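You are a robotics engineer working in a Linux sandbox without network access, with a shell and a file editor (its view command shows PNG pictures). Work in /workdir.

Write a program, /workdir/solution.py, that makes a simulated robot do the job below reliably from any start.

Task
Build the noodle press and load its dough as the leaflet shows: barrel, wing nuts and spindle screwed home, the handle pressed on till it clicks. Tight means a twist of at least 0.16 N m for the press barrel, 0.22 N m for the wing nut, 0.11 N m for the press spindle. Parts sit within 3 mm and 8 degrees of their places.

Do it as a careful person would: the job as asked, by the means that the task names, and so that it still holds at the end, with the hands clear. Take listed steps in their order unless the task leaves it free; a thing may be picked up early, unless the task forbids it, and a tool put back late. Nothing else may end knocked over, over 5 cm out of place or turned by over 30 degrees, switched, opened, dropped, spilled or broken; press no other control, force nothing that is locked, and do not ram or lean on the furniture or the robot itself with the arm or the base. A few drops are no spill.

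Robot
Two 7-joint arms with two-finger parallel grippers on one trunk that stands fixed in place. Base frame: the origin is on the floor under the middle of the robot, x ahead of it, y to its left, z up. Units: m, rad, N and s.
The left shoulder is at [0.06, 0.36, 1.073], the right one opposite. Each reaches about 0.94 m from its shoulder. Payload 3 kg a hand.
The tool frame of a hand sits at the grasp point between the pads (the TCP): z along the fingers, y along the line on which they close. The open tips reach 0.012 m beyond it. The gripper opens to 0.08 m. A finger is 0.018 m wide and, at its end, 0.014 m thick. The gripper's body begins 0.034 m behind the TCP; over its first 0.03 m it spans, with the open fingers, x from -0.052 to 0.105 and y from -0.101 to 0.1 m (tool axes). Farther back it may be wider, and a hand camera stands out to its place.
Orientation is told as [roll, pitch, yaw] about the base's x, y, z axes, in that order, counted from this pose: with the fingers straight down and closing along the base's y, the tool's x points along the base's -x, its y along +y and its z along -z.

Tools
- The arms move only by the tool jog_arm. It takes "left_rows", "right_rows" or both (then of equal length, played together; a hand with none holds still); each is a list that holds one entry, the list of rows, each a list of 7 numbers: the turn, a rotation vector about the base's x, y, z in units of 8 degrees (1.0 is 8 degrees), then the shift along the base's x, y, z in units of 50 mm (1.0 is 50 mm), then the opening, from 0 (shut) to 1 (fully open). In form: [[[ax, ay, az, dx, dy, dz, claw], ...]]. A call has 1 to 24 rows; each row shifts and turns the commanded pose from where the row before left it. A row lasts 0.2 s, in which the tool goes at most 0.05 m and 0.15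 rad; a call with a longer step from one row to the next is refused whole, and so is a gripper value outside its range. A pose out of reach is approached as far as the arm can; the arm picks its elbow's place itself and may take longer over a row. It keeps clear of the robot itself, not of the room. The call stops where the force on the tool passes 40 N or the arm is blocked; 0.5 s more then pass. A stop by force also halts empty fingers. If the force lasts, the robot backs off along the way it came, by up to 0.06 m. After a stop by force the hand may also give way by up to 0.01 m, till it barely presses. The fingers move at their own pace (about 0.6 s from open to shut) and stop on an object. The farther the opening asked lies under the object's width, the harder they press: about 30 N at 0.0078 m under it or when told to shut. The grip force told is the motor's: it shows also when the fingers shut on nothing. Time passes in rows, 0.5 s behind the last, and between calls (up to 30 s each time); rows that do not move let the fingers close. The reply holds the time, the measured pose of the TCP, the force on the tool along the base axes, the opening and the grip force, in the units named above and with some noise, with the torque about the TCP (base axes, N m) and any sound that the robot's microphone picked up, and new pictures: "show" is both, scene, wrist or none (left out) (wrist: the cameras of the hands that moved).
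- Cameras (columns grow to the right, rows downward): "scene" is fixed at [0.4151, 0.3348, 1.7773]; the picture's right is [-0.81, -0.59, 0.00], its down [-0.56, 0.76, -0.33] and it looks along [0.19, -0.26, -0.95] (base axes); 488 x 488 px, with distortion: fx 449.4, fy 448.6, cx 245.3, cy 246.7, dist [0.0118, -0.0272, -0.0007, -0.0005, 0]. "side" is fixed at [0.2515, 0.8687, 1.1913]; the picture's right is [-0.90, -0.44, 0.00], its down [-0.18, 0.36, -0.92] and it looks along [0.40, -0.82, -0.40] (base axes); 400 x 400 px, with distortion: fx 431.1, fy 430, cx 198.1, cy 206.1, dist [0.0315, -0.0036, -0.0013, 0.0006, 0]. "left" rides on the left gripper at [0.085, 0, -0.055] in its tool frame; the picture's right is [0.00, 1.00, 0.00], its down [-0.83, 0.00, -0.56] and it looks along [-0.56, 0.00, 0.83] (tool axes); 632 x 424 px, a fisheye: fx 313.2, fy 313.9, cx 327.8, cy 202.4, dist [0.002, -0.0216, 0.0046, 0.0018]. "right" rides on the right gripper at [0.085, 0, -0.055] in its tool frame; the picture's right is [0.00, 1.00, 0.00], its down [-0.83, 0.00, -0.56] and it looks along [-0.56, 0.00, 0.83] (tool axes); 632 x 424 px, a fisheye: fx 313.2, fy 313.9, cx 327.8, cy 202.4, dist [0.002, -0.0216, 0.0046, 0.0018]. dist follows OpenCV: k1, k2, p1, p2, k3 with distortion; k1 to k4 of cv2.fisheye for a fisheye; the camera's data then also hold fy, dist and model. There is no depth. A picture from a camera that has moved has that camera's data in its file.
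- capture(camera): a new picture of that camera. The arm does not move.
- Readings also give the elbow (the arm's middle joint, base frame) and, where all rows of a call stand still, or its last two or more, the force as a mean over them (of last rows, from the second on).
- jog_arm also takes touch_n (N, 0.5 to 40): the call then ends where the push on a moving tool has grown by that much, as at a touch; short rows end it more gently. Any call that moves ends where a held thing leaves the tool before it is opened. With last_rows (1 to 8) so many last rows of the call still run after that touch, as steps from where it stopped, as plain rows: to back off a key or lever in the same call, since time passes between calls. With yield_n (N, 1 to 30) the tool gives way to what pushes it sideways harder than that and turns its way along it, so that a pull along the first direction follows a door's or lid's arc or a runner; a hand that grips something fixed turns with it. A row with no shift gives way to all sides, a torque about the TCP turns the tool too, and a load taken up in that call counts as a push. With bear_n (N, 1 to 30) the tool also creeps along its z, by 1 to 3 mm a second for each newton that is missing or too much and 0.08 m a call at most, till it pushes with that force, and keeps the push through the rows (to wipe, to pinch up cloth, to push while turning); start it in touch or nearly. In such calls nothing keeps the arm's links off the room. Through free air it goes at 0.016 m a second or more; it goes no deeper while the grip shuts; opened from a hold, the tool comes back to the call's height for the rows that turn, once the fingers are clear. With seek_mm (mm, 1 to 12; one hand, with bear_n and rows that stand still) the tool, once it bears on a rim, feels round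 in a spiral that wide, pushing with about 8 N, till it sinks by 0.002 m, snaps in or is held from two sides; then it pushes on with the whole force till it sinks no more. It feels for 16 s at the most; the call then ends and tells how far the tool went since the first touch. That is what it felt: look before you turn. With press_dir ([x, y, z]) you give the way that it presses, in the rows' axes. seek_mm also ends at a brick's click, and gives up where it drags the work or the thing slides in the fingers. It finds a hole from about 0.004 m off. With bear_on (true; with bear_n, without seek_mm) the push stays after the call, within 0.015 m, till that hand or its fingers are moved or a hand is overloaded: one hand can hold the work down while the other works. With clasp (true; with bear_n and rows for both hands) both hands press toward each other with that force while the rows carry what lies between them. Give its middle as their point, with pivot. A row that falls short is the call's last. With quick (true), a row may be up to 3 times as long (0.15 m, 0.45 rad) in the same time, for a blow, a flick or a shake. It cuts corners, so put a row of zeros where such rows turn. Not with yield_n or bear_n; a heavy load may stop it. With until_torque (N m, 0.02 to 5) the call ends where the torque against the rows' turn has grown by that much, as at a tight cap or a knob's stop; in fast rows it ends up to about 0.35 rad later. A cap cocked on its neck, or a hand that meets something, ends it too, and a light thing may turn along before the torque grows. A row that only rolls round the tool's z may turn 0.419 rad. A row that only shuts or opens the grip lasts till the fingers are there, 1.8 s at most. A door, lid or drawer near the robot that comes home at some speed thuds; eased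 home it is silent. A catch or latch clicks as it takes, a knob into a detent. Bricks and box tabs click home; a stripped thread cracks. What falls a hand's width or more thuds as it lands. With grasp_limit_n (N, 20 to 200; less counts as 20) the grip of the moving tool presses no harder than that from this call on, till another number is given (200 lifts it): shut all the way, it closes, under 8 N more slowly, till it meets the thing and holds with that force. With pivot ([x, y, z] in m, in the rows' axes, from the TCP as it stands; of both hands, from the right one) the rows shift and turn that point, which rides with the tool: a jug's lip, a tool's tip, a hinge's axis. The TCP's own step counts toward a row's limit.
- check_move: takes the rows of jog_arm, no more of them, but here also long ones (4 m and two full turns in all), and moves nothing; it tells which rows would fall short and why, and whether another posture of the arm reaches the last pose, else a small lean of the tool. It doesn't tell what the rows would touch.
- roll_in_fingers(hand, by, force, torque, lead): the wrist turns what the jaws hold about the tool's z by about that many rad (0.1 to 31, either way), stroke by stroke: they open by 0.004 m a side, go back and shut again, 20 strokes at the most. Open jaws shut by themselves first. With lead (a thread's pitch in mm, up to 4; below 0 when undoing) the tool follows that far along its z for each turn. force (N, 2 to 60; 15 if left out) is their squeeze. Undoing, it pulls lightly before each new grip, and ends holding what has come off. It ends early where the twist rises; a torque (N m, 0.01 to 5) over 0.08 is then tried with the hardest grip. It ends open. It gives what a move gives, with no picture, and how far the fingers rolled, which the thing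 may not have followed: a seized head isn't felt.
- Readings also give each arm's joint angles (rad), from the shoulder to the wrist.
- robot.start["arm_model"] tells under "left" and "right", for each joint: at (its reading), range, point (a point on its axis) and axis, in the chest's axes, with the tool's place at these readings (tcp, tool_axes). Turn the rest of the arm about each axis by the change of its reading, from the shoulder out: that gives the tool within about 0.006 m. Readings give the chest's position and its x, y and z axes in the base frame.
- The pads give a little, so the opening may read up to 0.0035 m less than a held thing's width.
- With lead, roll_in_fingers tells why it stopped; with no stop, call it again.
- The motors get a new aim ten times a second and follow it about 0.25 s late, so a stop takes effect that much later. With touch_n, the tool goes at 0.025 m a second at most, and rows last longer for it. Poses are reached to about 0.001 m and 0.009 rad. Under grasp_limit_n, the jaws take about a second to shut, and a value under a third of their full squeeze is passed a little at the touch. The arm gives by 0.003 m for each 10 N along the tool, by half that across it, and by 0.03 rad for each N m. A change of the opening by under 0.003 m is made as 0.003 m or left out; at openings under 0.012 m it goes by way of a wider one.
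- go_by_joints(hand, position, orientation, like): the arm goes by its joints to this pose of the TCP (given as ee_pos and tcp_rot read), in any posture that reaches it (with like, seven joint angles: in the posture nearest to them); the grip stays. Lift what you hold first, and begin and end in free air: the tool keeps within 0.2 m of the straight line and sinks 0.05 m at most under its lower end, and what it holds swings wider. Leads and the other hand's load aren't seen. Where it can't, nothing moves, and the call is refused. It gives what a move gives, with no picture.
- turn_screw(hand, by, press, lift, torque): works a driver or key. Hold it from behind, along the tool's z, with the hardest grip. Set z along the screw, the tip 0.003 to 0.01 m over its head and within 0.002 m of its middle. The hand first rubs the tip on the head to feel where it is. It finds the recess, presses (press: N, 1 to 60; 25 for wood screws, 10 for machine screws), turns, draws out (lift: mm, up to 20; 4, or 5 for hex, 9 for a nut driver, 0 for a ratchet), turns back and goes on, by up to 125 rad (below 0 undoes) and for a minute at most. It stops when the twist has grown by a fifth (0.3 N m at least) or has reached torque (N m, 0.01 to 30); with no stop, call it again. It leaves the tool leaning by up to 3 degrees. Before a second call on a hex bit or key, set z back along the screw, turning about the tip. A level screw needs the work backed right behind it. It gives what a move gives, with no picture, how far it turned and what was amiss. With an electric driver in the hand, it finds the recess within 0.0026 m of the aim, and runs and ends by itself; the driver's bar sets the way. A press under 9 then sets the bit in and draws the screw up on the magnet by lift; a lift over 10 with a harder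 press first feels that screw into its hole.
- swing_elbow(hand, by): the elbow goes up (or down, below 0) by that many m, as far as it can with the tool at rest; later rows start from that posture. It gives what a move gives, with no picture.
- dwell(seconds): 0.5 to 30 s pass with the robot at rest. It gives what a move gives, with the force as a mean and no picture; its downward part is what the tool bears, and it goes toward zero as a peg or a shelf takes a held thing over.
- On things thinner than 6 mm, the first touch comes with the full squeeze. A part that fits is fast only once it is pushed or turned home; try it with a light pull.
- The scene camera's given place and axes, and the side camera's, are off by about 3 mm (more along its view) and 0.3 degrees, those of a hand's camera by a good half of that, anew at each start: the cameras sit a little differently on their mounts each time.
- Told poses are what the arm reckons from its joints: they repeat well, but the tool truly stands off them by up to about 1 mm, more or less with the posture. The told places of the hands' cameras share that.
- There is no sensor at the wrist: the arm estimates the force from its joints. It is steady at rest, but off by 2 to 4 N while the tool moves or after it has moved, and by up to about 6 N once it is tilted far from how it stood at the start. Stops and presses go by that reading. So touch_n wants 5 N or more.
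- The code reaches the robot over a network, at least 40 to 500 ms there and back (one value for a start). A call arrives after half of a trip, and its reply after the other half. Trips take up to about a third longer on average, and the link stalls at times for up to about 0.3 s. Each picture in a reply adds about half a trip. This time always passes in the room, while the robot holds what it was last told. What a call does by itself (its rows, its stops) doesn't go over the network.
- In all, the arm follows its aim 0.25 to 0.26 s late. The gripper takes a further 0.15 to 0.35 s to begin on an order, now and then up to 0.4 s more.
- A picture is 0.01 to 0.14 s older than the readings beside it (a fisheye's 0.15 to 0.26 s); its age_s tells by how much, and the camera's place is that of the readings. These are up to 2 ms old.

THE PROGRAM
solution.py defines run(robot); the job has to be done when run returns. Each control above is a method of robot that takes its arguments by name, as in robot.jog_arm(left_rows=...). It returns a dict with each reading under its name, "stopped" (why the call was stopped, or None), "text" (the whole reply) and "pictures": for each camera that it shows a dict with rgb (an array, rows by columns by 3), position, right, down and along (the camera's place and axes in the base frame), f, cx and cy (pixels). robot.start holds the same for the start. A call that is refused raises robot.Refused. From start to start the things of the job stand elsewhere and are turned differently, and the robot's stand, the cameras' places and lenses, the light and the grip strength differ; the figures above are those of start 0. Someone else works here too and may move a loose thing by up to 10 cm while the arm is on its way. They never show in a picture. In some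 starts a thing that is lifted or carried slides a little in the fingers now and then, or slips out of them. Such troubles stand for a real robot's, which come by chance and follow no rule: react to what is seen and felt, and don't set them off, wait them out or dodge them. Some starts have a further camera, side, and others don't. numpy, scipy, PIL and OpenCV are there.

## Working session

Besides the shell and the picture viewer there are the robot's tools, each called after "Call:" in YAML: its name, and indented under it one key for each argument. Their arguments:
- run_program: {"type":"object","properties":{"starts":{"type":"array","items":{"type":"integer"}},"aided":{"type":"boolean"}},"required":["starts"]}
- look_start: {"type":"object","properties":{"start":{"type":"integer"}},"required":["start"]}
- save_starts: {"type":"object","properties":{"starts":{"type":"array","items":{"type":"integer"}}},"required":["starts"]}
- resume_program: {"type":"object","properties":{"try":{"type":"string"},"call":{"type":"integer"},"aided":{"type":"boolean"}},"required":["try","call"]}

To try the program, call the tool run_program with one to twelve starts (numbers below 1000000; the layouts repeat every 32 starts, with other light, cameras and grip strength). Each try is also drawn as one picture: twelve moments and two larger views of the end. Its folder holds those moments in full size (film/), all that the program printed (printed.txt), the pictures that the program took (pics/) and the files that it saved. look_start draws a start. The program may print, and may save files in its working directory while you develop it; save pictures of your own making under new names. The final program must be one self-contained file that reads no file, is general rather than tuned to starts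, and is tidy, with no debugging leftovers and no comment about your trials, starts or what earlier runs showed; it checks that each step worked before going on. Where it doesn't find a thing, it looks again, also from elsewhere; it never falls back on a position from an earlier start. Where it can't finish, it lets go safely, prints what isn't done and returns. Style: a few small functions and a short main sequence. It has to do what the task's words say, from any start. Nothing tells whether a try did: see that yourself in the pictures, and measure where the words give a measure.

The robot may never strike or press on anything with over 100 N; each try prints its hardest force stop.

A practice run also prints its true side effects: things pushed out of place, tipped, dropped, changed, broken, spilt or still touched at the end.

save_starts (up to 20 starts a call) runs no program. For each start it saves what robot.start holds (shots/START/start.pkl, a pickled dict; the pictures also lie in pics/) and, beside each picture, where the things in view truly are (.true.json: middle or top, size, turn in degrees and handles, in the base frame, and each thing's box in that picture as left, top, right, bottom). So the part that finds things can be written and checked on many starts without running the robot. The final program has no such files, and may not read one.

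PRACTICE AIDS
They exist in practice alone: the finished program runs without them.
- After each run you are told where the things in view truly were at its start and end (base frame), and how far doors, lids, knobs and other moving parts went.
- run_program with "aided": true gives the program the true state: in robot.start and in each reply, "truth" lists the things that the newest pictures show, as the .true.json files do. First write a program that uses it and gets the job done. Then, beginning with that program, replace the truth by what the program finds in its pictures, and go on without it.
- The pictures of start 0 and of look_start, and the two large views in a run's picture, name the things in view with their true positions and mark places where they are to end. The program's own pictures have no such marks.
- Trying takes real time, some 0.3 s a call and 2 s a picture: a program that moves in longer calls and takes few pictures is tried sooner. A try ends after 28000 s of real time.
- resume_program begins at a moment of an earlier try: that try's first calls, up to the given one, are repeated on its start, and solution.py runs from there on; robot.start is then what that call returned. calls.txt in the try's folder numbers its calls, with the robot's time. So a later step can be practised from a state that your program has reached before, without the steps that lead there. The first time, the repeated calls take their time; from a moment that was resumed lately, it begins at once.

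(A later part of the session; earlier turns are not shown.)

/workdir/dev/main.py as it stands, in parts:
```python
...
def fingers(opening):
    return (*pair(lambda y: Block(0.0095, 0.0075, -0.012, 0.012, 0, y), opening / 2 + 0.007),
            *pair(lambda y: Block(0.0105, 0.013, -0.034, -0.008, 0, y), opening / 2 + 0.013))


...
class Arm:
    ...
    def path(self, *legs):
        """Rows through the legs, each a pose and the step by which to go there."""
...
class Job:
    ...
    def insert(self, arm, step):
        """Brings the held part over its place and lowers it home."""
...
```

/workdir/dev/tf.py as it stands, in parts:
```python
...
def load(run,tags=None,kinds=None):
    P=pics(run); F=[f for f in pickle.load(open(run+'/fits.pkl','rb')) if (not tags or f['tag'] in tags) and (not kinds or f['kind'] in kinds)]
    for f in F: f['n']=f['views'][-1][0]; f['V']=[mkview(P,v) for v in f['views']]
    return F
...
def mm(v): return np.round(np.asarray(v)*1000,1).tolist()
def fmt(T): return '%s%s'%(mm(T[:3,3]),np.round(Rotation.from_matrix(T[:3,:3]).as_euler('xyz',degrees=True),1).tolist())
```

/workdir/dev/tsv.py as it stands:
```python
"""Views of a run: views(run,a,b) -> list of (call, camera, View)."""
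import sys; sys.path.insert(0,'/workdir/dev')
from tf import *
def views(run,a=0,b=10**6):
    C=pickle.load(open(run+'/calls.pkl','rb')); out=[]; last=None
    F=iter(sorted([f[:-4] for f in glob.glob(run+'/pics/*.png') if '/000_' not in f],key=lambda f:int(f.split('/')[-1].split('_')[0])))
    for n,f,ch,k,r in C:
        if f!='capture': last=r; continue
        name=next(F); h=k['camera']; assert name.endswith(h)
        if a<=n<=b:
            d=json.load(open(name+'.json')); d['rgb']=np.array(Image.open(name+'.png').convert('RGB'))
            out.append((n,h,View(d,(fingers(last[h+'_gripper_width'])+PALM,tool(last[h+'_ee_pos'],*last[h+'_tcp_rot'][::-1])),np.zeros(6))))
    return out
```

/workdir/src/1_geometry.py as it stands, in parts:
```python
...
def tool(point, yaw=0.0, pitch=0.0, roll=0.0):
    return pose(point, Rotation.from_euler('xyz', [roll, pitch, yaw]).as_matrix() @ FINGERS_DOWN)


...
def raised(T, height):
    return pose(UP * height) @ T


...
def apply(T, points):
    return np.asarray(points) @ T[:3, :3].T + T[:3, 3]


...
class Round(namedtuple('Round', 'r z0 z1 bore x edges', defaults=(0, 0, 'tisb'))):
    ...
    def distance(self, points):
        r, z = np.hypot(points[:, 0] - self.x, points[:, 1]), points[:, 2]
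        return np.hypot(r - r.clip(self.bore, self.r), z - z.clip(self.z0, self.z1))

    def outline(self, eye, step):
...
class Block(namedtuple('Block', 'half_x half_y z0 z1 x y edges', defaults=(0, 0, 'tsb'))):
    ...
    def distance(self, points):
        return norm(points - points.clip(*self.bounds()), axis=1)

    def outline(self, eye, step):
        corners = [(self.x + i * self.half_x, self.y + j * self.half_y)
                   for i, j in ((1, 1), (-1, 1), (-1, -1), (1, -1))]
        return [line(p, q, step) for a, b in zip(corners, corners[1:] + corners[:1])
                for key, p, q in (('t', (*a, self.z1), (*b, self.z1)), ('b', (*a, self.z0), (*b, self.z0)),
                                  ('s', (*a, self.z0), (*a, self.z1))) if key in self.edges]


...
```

View /workdir/view/a.png

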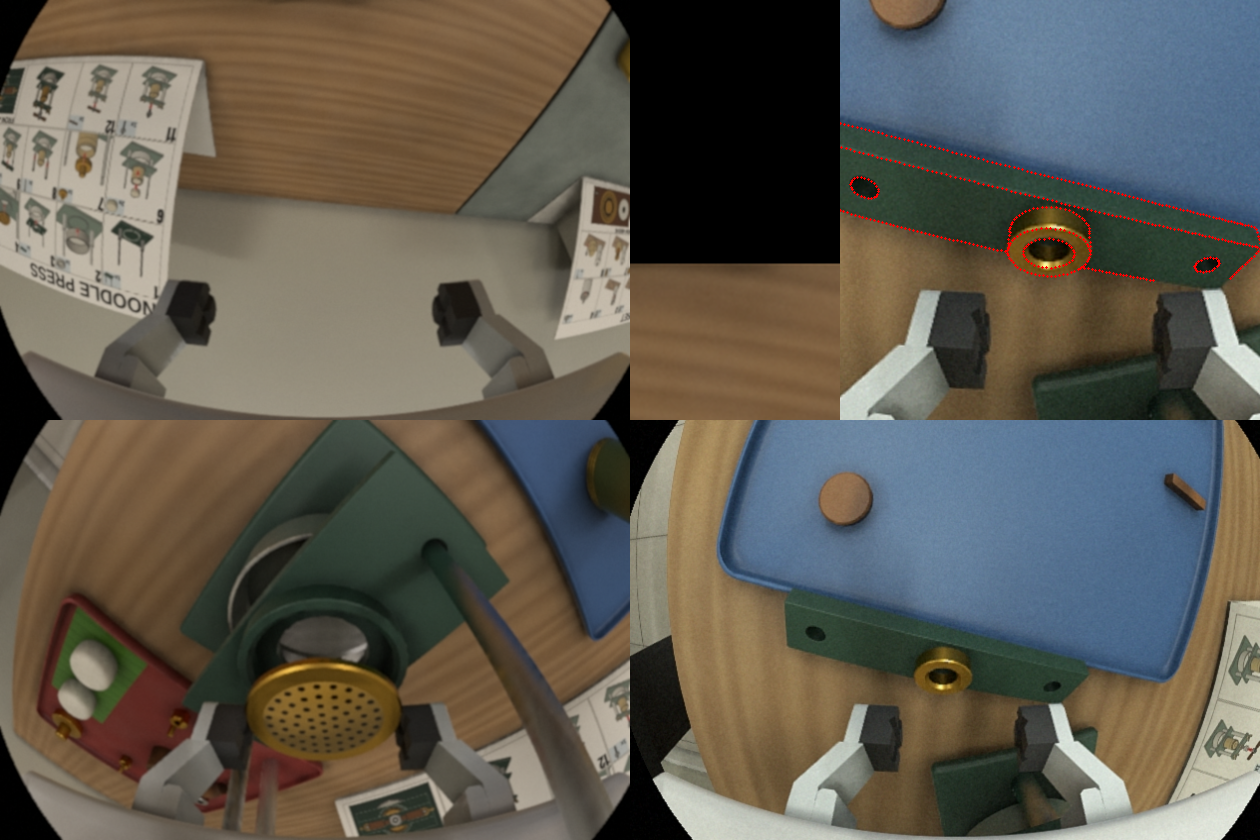

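```bash
cd /workdir; cat > /tmp/t9.py <<'EOF'
import sys; sys.path.insert(0,'/workdir/dev')
from tsv import *
def near(run,n,h,nf):
    r=[r for m,f,ch,k,r in pickle.load(open(run+'/calls.pkl','rb')) if m==n][0]; T=tool(r[h+'_ee_pos'],*r[h+'_tcp_rot'][::-1]); print(r[h+'_force'],r[h+'_wrist_torque'],r[h+'_elbow'],r[h+'_joint angles'])
    f=[f for f in pickle.load(open(run+'/fits.pkl','rb')) if f['views'][-1][0]==nf and f['tag'] in('locate','follow_stand')][-1]
    th=f['others']+[(f['shape'],f['T'])]
    for i,sol in enumerate(BODY+fingers(r[h+'_gripper_width'])):
        for sh,at in th:
            pts=apply(at,outline(sh,np.ones(3),.001)[:,:3]); d=distance((sol,),T,pts); g=min(d.min(),gap((sol,),T,[(sh,at)]))
            if g<.02: print(i,[k for k in SHAPES if SHAPES[k]==sh],mm(g),'at tool',mm(apply(inv(T),pts[d.argmin()])))
near('runs/029_start53',258,'left',257); print(); near('runs/029_start34',109,'left',106)
EOF
python3 /tmp/t9.py
```

```text
[0.5, 1.6, 3.0] [-0.23, 0.13, 0.01] [0.2409, 0.3019, 1.339] [0.208, 0.37, 0.232, 2.473, -1.012, 0.571, -0.077]
0 ['stand'] 14.8 at tool [-41.6, 70.6, -110.7]
0 ['spacer'] 9.7 at tool [-38.1, 74.0, -109.1]
1 ['cradle'] 5.0 at tool [-54.7, 20.2, -44.9]
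5 ['bridge'] 6.2 at tool [-1.0, -14.9, 16.2]
6 ['bridge'] 10.3 at tool [-2.5, 10.2, 16.5]

[-0.2, 0.0, 1.2] [0.07, -0.04, 0.01] [0.3328, 0.2012, 1.1559] [0.518, 1.058, 0.028, 1.031, -0.028, 1.052, -0.18]
0 ['stand'] 14.6 at tool [-41.7, -39.6, -92.3]
1 ['stand'] 19.5 at tool [-45.2, -35.5, -40.8]
4 ['stand'] 16.1 at tool [43.5, 35.5, -92.5]
5 ['cradle'] 0.7 at tool [5.8, -32.7, 12.7]
5 ['disc'] 6.3 at tool [1.2, -26.4, -11.2]
6 ['cradle'] 0.7 at tool [4.8, 32.6, 12.7]
6 ['disc'] 6.8 at tool [1.4, 25.8, -11.3]
7 ['disc'] 6.8 at tool [1.2, -26.4, -11.2]
8 ['disc'] 7.3 at tool [1.4, 25.8, -11.3]
```

```bash
cd /workdir; cat > /tmp/t9.py <<'EOF'
import sys; sys.path.insert(0,'/workdir/dev')
from tsv import *
run='runs/029_start53'; h='left'
r=[r for m,f,ch,k,r in pickle.load(open(run+'/calls.pkl','rb')) if m==258][0]; T0=tool(r[h+'_ee_pos'],*r[h+'_tcp_rot'][::-1])
f=[f for f in pickle.load(open(run+'/fits.pkl','rb')) if f['views'][-1][0]==257 and f['tag']=='locate'][-1]
print(fmt(inv(f['T'])@T0))
for dz in (30,20,10,5,0,-3,-6,-9,-12):
    T=raised(T0,dz/1000); out=[]
    for i,sol in enumerate(BODY+fingers(.04)):
        for sh,at in f['others']+[(f['shape'],f['T'])]:
            pts=apply(at,outline(sh,np.ones(3),.001)[:,:3]); d=distance((sol,),T,pts); g=min(d.min(),gap((sol,),T,[(sh,at)]))
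            if g<.011: out.append('%d %s %.1f %s'%(i,[k for k in SHAPES if SHAPES[k]==sh][0],g*1000,np.round(apply(inv(T),pts[d.argmin()])*1000).tolist()))
    print(dz,out)
EOF
python3 /tmp/t9.py; ls runs/029_start53/film | tail -4
```

```text
[-0.1, -6.9, 33.4][180.0, 10.4, -69.5]
30 []
20 ['0 spacer 10.0 [-37.0, 67.0, -106.0]']
10 ['0 spacer 9.7 [-38.0, 74.0, -109.0]', '1 cradle 7.6 [-58.0, 19.0, -36.0]']
5 ['0 spacer 9.7 [-38.0, 74.0, -109.0]', '1 cradle 5.4 [-56.0, 19.0, -40.0]', '5 bridge 9.4 [-1.0, -15.0, 20.0]']
0 ['0 spacer 9.7 [-38.0, 74.0, -109.0]', '1 cradle 5.0 [-55.0, 20.0, -45.0]', '5 bridge 6.2 [-1.0, -15.0, 16.0]', '6 bridge 10.3 [-2.0, 10.0, 16.0]']
-3 ['0 spacer 9.7 [-38.0, 74.0, -109.0]', '1 cradle 4.9 [-54.0, 20.0, -46.0]', '5 bridge 5.2 [-2.0, -15.0, 14.0]', '6 bridge 8.4 [7.0, 19.0, 20.0]']
-6 ['0 spacer 9.7 [-38.0, 74.0, -109.0]', '1 cradle 4.9 [-54.0, 20.0, -46.0]', '5 bridge 5.2 [-1.0, -14.0, 11.0]', '6 bridge 5.6 [8.0, 19.0, 18.0]']
-9 ['0 spacer 9.7 [-38.0, 74.0, -109.0]', '1 cradle 5.0 [-54.0, 21.0, -48.0]', '5 bridge 2.7 [-2.0, -35.0, 17.0]', '6 bridge 2.8 [10.0, 19.0, 15.0]']
-12 ['0 spacer 9.7 [-38.0, 74.0, -109.0]', '1 cradle 5.3 [-53.0, 21.0, -50.0]', '5 bridge 0.1 [-1.0, -35.0, 14.0]', '6 bridge 0.2 [9.0, 22.0, 12.0]']
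08_358s.png
09_452s.png
10_544s.png
11_698s.png
```

```bash
cd /workdir; wc -l src/*.py; ls runs | tail -20
```

```text
  244 src/1_geometry.py
  100 src/2_parts.py
  266 src/3_vision.py
  124 src/4_arm.py
   81 src/5_plan.py
  488 src/6_job.py
 1303 total
024_start9
025_start0
025_start1
026_start0
026_start1
026_start2
026_start5
027_start18
027_start19
027_start20
027_start21
027_start24
027_start26
027_start27
027_start29
028_start1
029_start34
029_start36
029_start53
029_start58
```

```bash
cd /workdir; cat src/1_geometry.py src/2_*.py
```

```text
"""Builds the noodle press and loads its dough, guided by the two hand cameras.

Each part is modelled as a few simple solids. Their outlines are matched to the pictures to find
the parts and to measure how they sit in the fingers; the solids also serve to choose free grips.
Poses are 4 x 4 matrices in the base frame, and a part's origin is the middle of its underside.
"""
from collections import namedtuple
from functools import lru_cache
from itertools import product

import cv2
import numpy as np
from numpy.linalg import inv, norm
from scipy.spatial.transform import Rotation

DEG = np.pi / 180
TABLE = 0.74
UP = np.array([0.0, 0.0, 1.0])
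FINGERS_DOWN = np.diag([-1.0, 1.0, -1.0])


class Trouble(Exception):
    """The job cannot go on."""


class Retry(Exception):
    """The step at hand has to be begun again."""


class StandMoved(Retry):
    """The stand has to be found again first."""


# ---------------------------------------------------------------- poses

def turn(vector):
    return Rotation.from_rotvec(vector).as_matrix()


def pose(point=(0, 0, 0), axes=np.eye(3)):
    T = np.eye(4)
    T[:3, :3], T[:3, 3] = axes, point
    return T


def nudge(six):
    return pose(six[:3], turn(six[3:]))


def upright(point, yaw=0.0):
    return pose(point, turn(UP * yaw))


def tool(point, yaw=0.0, pitch=0.0, roll=0.0):
    return pose(point, Rotation.from_euler('xyz', [roll, pitch, yaw]).as_matrix() @ FINGERS_DOWN)


def tool_angles(T):
    """Roll, pitch and yaw as the robot counts them."""
    return Rotation.from_matrix(T[:3, :3] @ FINGERS_DOWN).as_euler('xyz')


def raised(T, height):
    return pose(UP * height) @ T


def no_lower(T, z):
    return raised(T, max(0, z - T[2, 3]))


def apply(T, points):
    return np.asarray(points) @ T[:3, :3].T + T[:3, 3]


def unit(v):
    return v / np.maximum(norm(v, axis=-1, keepdims=True), 1e-12)


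def wrap(angle):
    return (angle + np.pi) % (2 * np.pi) - np.pi


def heading(T):
    return np.arctan2(T[1, 0], T[0, 0])


def tilt(T):
    return np.arccos(np.clip(T[2, 2], -1, 1))


def apart(A, B):
    """Level distance between two poses."""
    return norm((A - B)[:2, 3])


def twist(A, B):
    """The rotation vector that turns pose A into pose B."""
    return Rotation.from_matrix(B[:3, :3] @ A[:3, :3].T).as_rotvec()


def pivot(A, B):
    """A point on the upright axis about which pose A turns into pose B."""
    way = (B - A)[:3, 3] * [1, 1, 0]
    return A[:3, 3] + way / 2 + np.cross(UP, way) / (2 * np.tan(twist(A, B)[2] / 2))


def cheapest(options, extra):
    """Of (cost, choice) pairs, the one whose cost and extra(choice) together are least."""
    best = np.inf, None
    for cost, choice in sorted(options, key=lambda option: option[0]):
        if cost >= best[0]:
            break
        cost += extra(choice)
        if cost < best[0]:
            best = cost, choice
    return best


# ---------------------------------------------------------------- solids

def line(a, b, step):
    """Rows of point and direction along a straight edge."""
    a, b = np.array(a, float), np.array(b, float)
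    n = max(1, int(norm(b - a) / step))
    return np.c_[a + (b - a) * (np.arange(n)[:, None] + 0.5) / n, np.tile(unit(b - a), (n, 1))]


def slab(start, way, low, high):
    """Where rays enter and leave the space between two bounds."""
    way = np.where(abs(way) < 1e-9, 1e-9, way)
    a, b = (low - start) / way, (high - start) / way
    return np.minimum(a, b), np.maximum(a, b)


def chord(start, way, radius):
    """Where rays enter and leave a circle; in reverse order if they miss it."""
    length = np.maximum((way * way).sum(1), 1e-12)
    middle = -(start * way).sum(1) / length
    half = middle ** 2 - ((start * start).sum(1) - radius ** 2) / length
    half = np.sign(half) * np.sqrt(abs(half))
    return middle - half, middle + half


class Round(namedtuple('Round', 'r z0 z1 bore x edges', defaults=(0, 0, 'tisb'))):
    """An upright cylinder or tube. The edges that show: top, inner, sides, bottom."""

    def hides(self, start, way, margin):
        flat = start[:, :2] - [self.x, 0]
        a, b = chord(flat, way[:, :2], self.r + margin)
        c, d = slab(start[:, 2], way[:, 2], self.z0 - margin, self.z1 + margin)
        enter, leave = np.maximum(a, c).clip(0), np.minimum(b, d).clip(None, 1)
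        hit = (enter < leave) & (self.z1 > self.z0)
        if self.bore:
            a, b = chord(flat, way[:, :2], self.bore - margin)
            hit &= (enter < a) | (leave > b)
        return hit

    def distance(self, points):
        r, z = np.hypot(points[:, 0] - self.x, points[:, 1]), points[:, 2]
        return np.hypot(r - r.clip(self.bore, self.r), z - z.clip(self.z0, self.z1))

    def outline(self, eye, step):
        edges = []
        for key, r, z in (('t', self.r, self.z1), ('i', self.bore, self.z1), ('b', self.r, self.z0)):
            if key in self.edges and r:
                a = np.linspace(0, 2 * np.pi, max(24, int(2 * np.pi * r / step)), endpoint=False)
                cos, sin = np.cos(a), np.sin(a)
                edges.append(np.c_[self.x + r * cos, r * sin, z + 0 * a, -sin, cos, 0 * a])
        away = np.hypot(eye[0] - self.x, eye[1])
        if 's' in self.edges and away > 1.2 * self.r:
            for side in (-1, 1):
                a = np.arctan2(eye[1], eye[0] - self.x) + side * np.arccos(self.r / away)
                foot = [self.x + self.r * np.cos(a), self.r * np.sin(a)]
                edges.append(line([*foot, self.z0], [*foot, self.z1], step))
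        return edges


class Block(namedtuple('Block', 'half_x half_y z0 z1 x y edges', defaults=(0, 0, 'tsb'))):
    """A box. The edges that show: top, sides, bottom."""

    def bounds(self):
        return np.array([[self.x - self.half_x, self.y - self.half_y, self.z0],
                         [self.x + self.half_x, self.y + self.half_y, self.z1]])

    def hides(self, start, way, margin):
        low, high = self.bounds()
        a, b = slab(start, way, low - margin, high + margin)
        return a.max(1).clip(0) < b.min(1).clip(None, 1)

    def distance(self, points):
        return norm(points - points.clip(*self.bounds()), axis=1)

    def outline(self, eye, step):
        corners = [(self.x + i * self.half_x, self.y + j * self.half_y)
                   for i, j in ((1, 1), (-1, 1), (-1, -1), (1, -1))]
        return [line(p, q, step) for a, b in zip(corners, corners[1:] + corners[:1])
                for key, p, q in (('t', (*a, self.z1), (*b, self.z1)), ('b', (*a, self.z0), (*b, self.z0)),
                                  ('s', (*a, self.z0), (*a, self.z1))) if key in self.edges]


class Rod(namedtuple('Rod', 'r x0 x1 z')):
    """A cylinder that lies along x."""
    SWAP = np.array([[0, 0, -1.0], [0, 1, 0], [1, 0, 0]])

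    def stood(self):
        return Round(self.r, self.x0, self.x1, 0, -self.z, 's')

    def hides(self, start, way, margin):
        return self.stood().hides(start @ self.SWAP.T, way @ self.SWAP.T, margin)

    def distance(self, points):
        return self.stood().distance(points @ self.SWAP.T)

    def outline(self, eye, step):
        return [np.c_[edge[:, :3] @ self.SWAP, edge[:, 3:] @ self.SWAP]
                for edge in self.stood().outline(self.SWAP @ eye, step)]


def outline(shape, eye, step):
    return np.vstack([edge for solid in shape for edge in solid.outline(eye, step)])


@lru_cache(maxsize=None)
def skeleton(shape):
    """Points along the edges of a shape."""
    return outline(shape, np.ones(3), 0.004)[:, :3]


def distance(shape, T, points):
    local = apply(inv(T), points)
    return np.min([solid.distance(local) for solid in shape], axis=0)


def gap(shape, T, things):
    """The least room between a shape and any of the things, each a shape with its pose."""
    points = apply(T, skeleton(shape))
    return min([1.0] + [min(distance(other, at, points).min(), distance(shape, T, apply(at, skeleton(other))).min())
                        for other, at in things if apart(at, T) < 0.25])


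def pair(make, offset):
    return [make(-offset), make(offset)]


# ---------------------------------------------------------------- the parts and the hand

POST = 0.06
POST_TOP = 0.1837

# The first solid of each shape has the top face by which the part is recognised.
SHAPES = {
    'stand': (Block(0.0845, 0.0545, 0, 0.0098, edges='tb'), Round(0.0393, 0.0108, 0.0108, edges='t'),
              *pair(lambda x: Round(0.0079, 0.01, 0.0586, x=x), POST),
              *pair(lambda x: Round(0.0038, 0.0586, POST_TOP, x=x, edges='ts'), POST)),
    'cradle': (Block(0.075, 0.034, 0, 0.007), Round(0.0329, 0.007, 0.0186, 0.0295),
               Round(0.019, 0.007, 0.007, edges='t'),
               *pair(lambda x: Round(0.0046, 0.007, 0.007, x=x, edges='t'), POST)),
    'bridge': (Block(0.075, 0.015, 0, 0.0096), Round(0.0127, 0.0096, 0.0177, 0.0078),
               *pair(lambda x: Round(0.0046, 0.0096, 0.0096, x=x, edges='t'), POST)),
    'bowl': (Round(0.0446, 0.004, 0.036, 0.0435, edges='tsb'),),
    'barrel': (Round(0.027, 0.057, 0.0595, 0.0248, edges='ti'), Round(0.028, 0.043, 0.057, 0.0245, edges='s'),
               Round(0.0272, 0, 0.043, 0.0245, edges='sb')),
    'disc': (Round(0.0261, 0.001, 0.003, edges='t'),),
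    'piston': (Round(0.0229, 0, 0.0106), Round(0.008, 0.0106, 0.029)),
    'dough': (Round(0.021, 0.0044, 0.0197),),
    'spindle': (Round(0.0136, 0.048, 0.0613), Round(0.0054, 0, 0.048, edges='sb'),
                Round(0.0038, 0.0613, 0.0758, edges='ts')),
    'handle': (Round(0.0118, 0, 0.0177, 0.0055), Rod(0.0078, 0.0245, 0.056, 0.009),
               Rod(0.0078, -0.056, -0.0245, 0.009)),
    'spacer': (Round(0.0089, 0, 0.09, 0.006),),
    'nut': (Round(0.0081, 0, 0.0108, 0.0041),
            *pair(lambda x: Block(0.0032, 0.0016, 0.008, 0.0196, x, edges='t'), 0.0142)),
}
PLATES = ('cradle', 'bridge')
WINGED = ('nut', 'handle')
LOOSE_FITS = ('bowl', 'disc', 'dough', 'piston', 'spacer')

# Colours as log(red / green) and log(blue / green), and how far they may stray.
TEAL, BRASS, PALE, STEEL = (-0.22, -0.16, 0.13), (0.3, -0.85, 0.3), (0.03, -0.08, 0.12), (0.08, -0.12, 0.2)

# How a part looks: its colour, the score of a good match, and the heights over the table at which to seek it.
Look = namedtuple('Look', 'colour good rests', defaults=((0.004,),))
LOOKS = {
    'stand': Look(TEAL, 1.5, (0,)), 'cradle': Look(TEAL, 1.55, (0.002, 0.012)),
    'bridge': Look(TEAL, 1.55, (0.002, 0.012)), 'bowl': Look(STEEL, 1.8), 'barrel': Look((0.15, -0.5, 0.35), 1.85),
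    'disc': Look(BRASS, 2.15, (0.013, 0.003)), 'piston': Look(BRASS, 1.7), 'dough': Look(PALE, 1.95),
    'spindle': Look(STEEL, 1.75), 'handle': Look(STEEL, 1.85), 'spacer': Look(STEEL, 1.65), 'nut': Look(BRASS, 1.65),
}

# How a part is gripped: the fingertips' height over its underside, its width there, the opening for
# coming and going, and how far beside its middle.
Grip = namedtuple('Grip', 'tip width opening aside', defaults=(0,))
GRIPS = {
    'bowl': Grip(0.016, 0.0032, 0.024, -0.044), 'cradle': Grip(0.0085, 0.065, 0.08),
    'disc': Grip(-0.001, 0.051, 0.066), 'barrel': Grip(0.045, 0.056, 0.068), 'dough': Grip(0.009, 0.039, 0.056),
    'piston': Grip(0.015, 0.0175, 0.03), 'spacer': Grip(0.076, 0.0175, 0.032), 'bridge': Grip(0.011, 0.0245, 0.04),
    'nut': Grip(0.005, 0.016, 0.03), 'spindle': Grip(0.05, 0.0267, 0.04), 'handle': Grip(0.003, 0.0235, 0.038),
}

# A thread: its pitch, the turns till it is home, the twist asked for, a stroke and the opening between strokes.
Thread = namedtuple('Thread', 'pitch turns twist stroke opening')
THREADS = {
    'barrel': Thread(0.0025, 2.0, 0.16, 76 * DEG, 0.066),
    'nut': Thread(0.00125, 5.8, 0.22, 180 * DEG, 0.046),
    'spindle': Thread(0.00175, 5.9, 0.11, 260 * DEG, 0.038),
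}

# The leaflet's steps: the part, its place along the stand, the heights of its underside where it meets
# the press, where the hand has brought it home and where it ends, and the part that it is centred on.
Step = namedtuple('Step', 'name kind x entry stop seat on', defaults=(None,))
STEPS = (
    Step('bowl on its ring', 'bowl', 0, 0.02, 0.012, 0.012),
    Step('cradle over the posts', 'cradle', 0, POST_TOP, 0.06, 0.06),
    Step('disc in the cradle', 'disc', 0, 0.083, 0.08, 0.068, 'cradle'),
    Step('barrel screwed in', 'barrel', 0, 0.08, 0.077, 0.072, 'cradle'),
    Step('first lump of dough', 'dough', 0, 0.132, 0.125, 0.072, 'barrel'),
    Step('second lump of dough', 'dough', 0, 0.132, 0.125, 0.096, 'barrel'),
    Step('piston on the dough', 'piston', 0, 0.132, 0.121, 0.12, 'barrel'),
    Step('first spacer', 'spacer', -POST, POST_TOP, 0.068, 0.068),
    Step('second spacer', 'spacer', POST, POST_TOP, 0.068, 0.068),
    Step('bridge over the posts', 'bridge', 0, POST_TOP, 0.158, 0.158),
    Step('first wing nut screwed on', 'nut', -POST, POST_TOP, 0.175, 0.168),
    Step('second wing nut screwed on', 'nut', POST, POST_TOP, 0.175, 0.168),
    Step('spindle screwed in', 'spindle', 0, 0.176, 0.16, 0.15, 'bridge'),
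    Step('handle pressed on', 'handle', 0, 0.226, 0.213, 0.212, 'spindle'),
)

# The hand in the tool frame: body, side box, camera with its stalk, and wrist.
PALM = (Block(0.022, 0.102, -0.105, -0.034),)
BODY = (Block(0.027, 0.102, -0.105, -0.034), Block(0.012, 0.016, -0.078, -0.04, -0.04),
        Block(0.019, 0.013, -0.08, -0.045, 0.091), Block(0.025, 0.006, -0.11, -0.068, 0.05), Round(0.046, -0.2, -0.105))


def fingers(opening):
    return (*pair(lambda y: Block(0.0095, 0.0075, -0.012, 0.012, 0, y), opening / 2 + 0.007),
            *pair(lambda y: Block(0.0105, 0.013, -0.034, -0.008, 0, y), opening / 2 + 0.013))


class Part:
    def __init__(self, kind, T):
        self.kind, self.shape, self.pose = kind, SHAPES[kind], T
        self.mounted = kind == 'stand'
```

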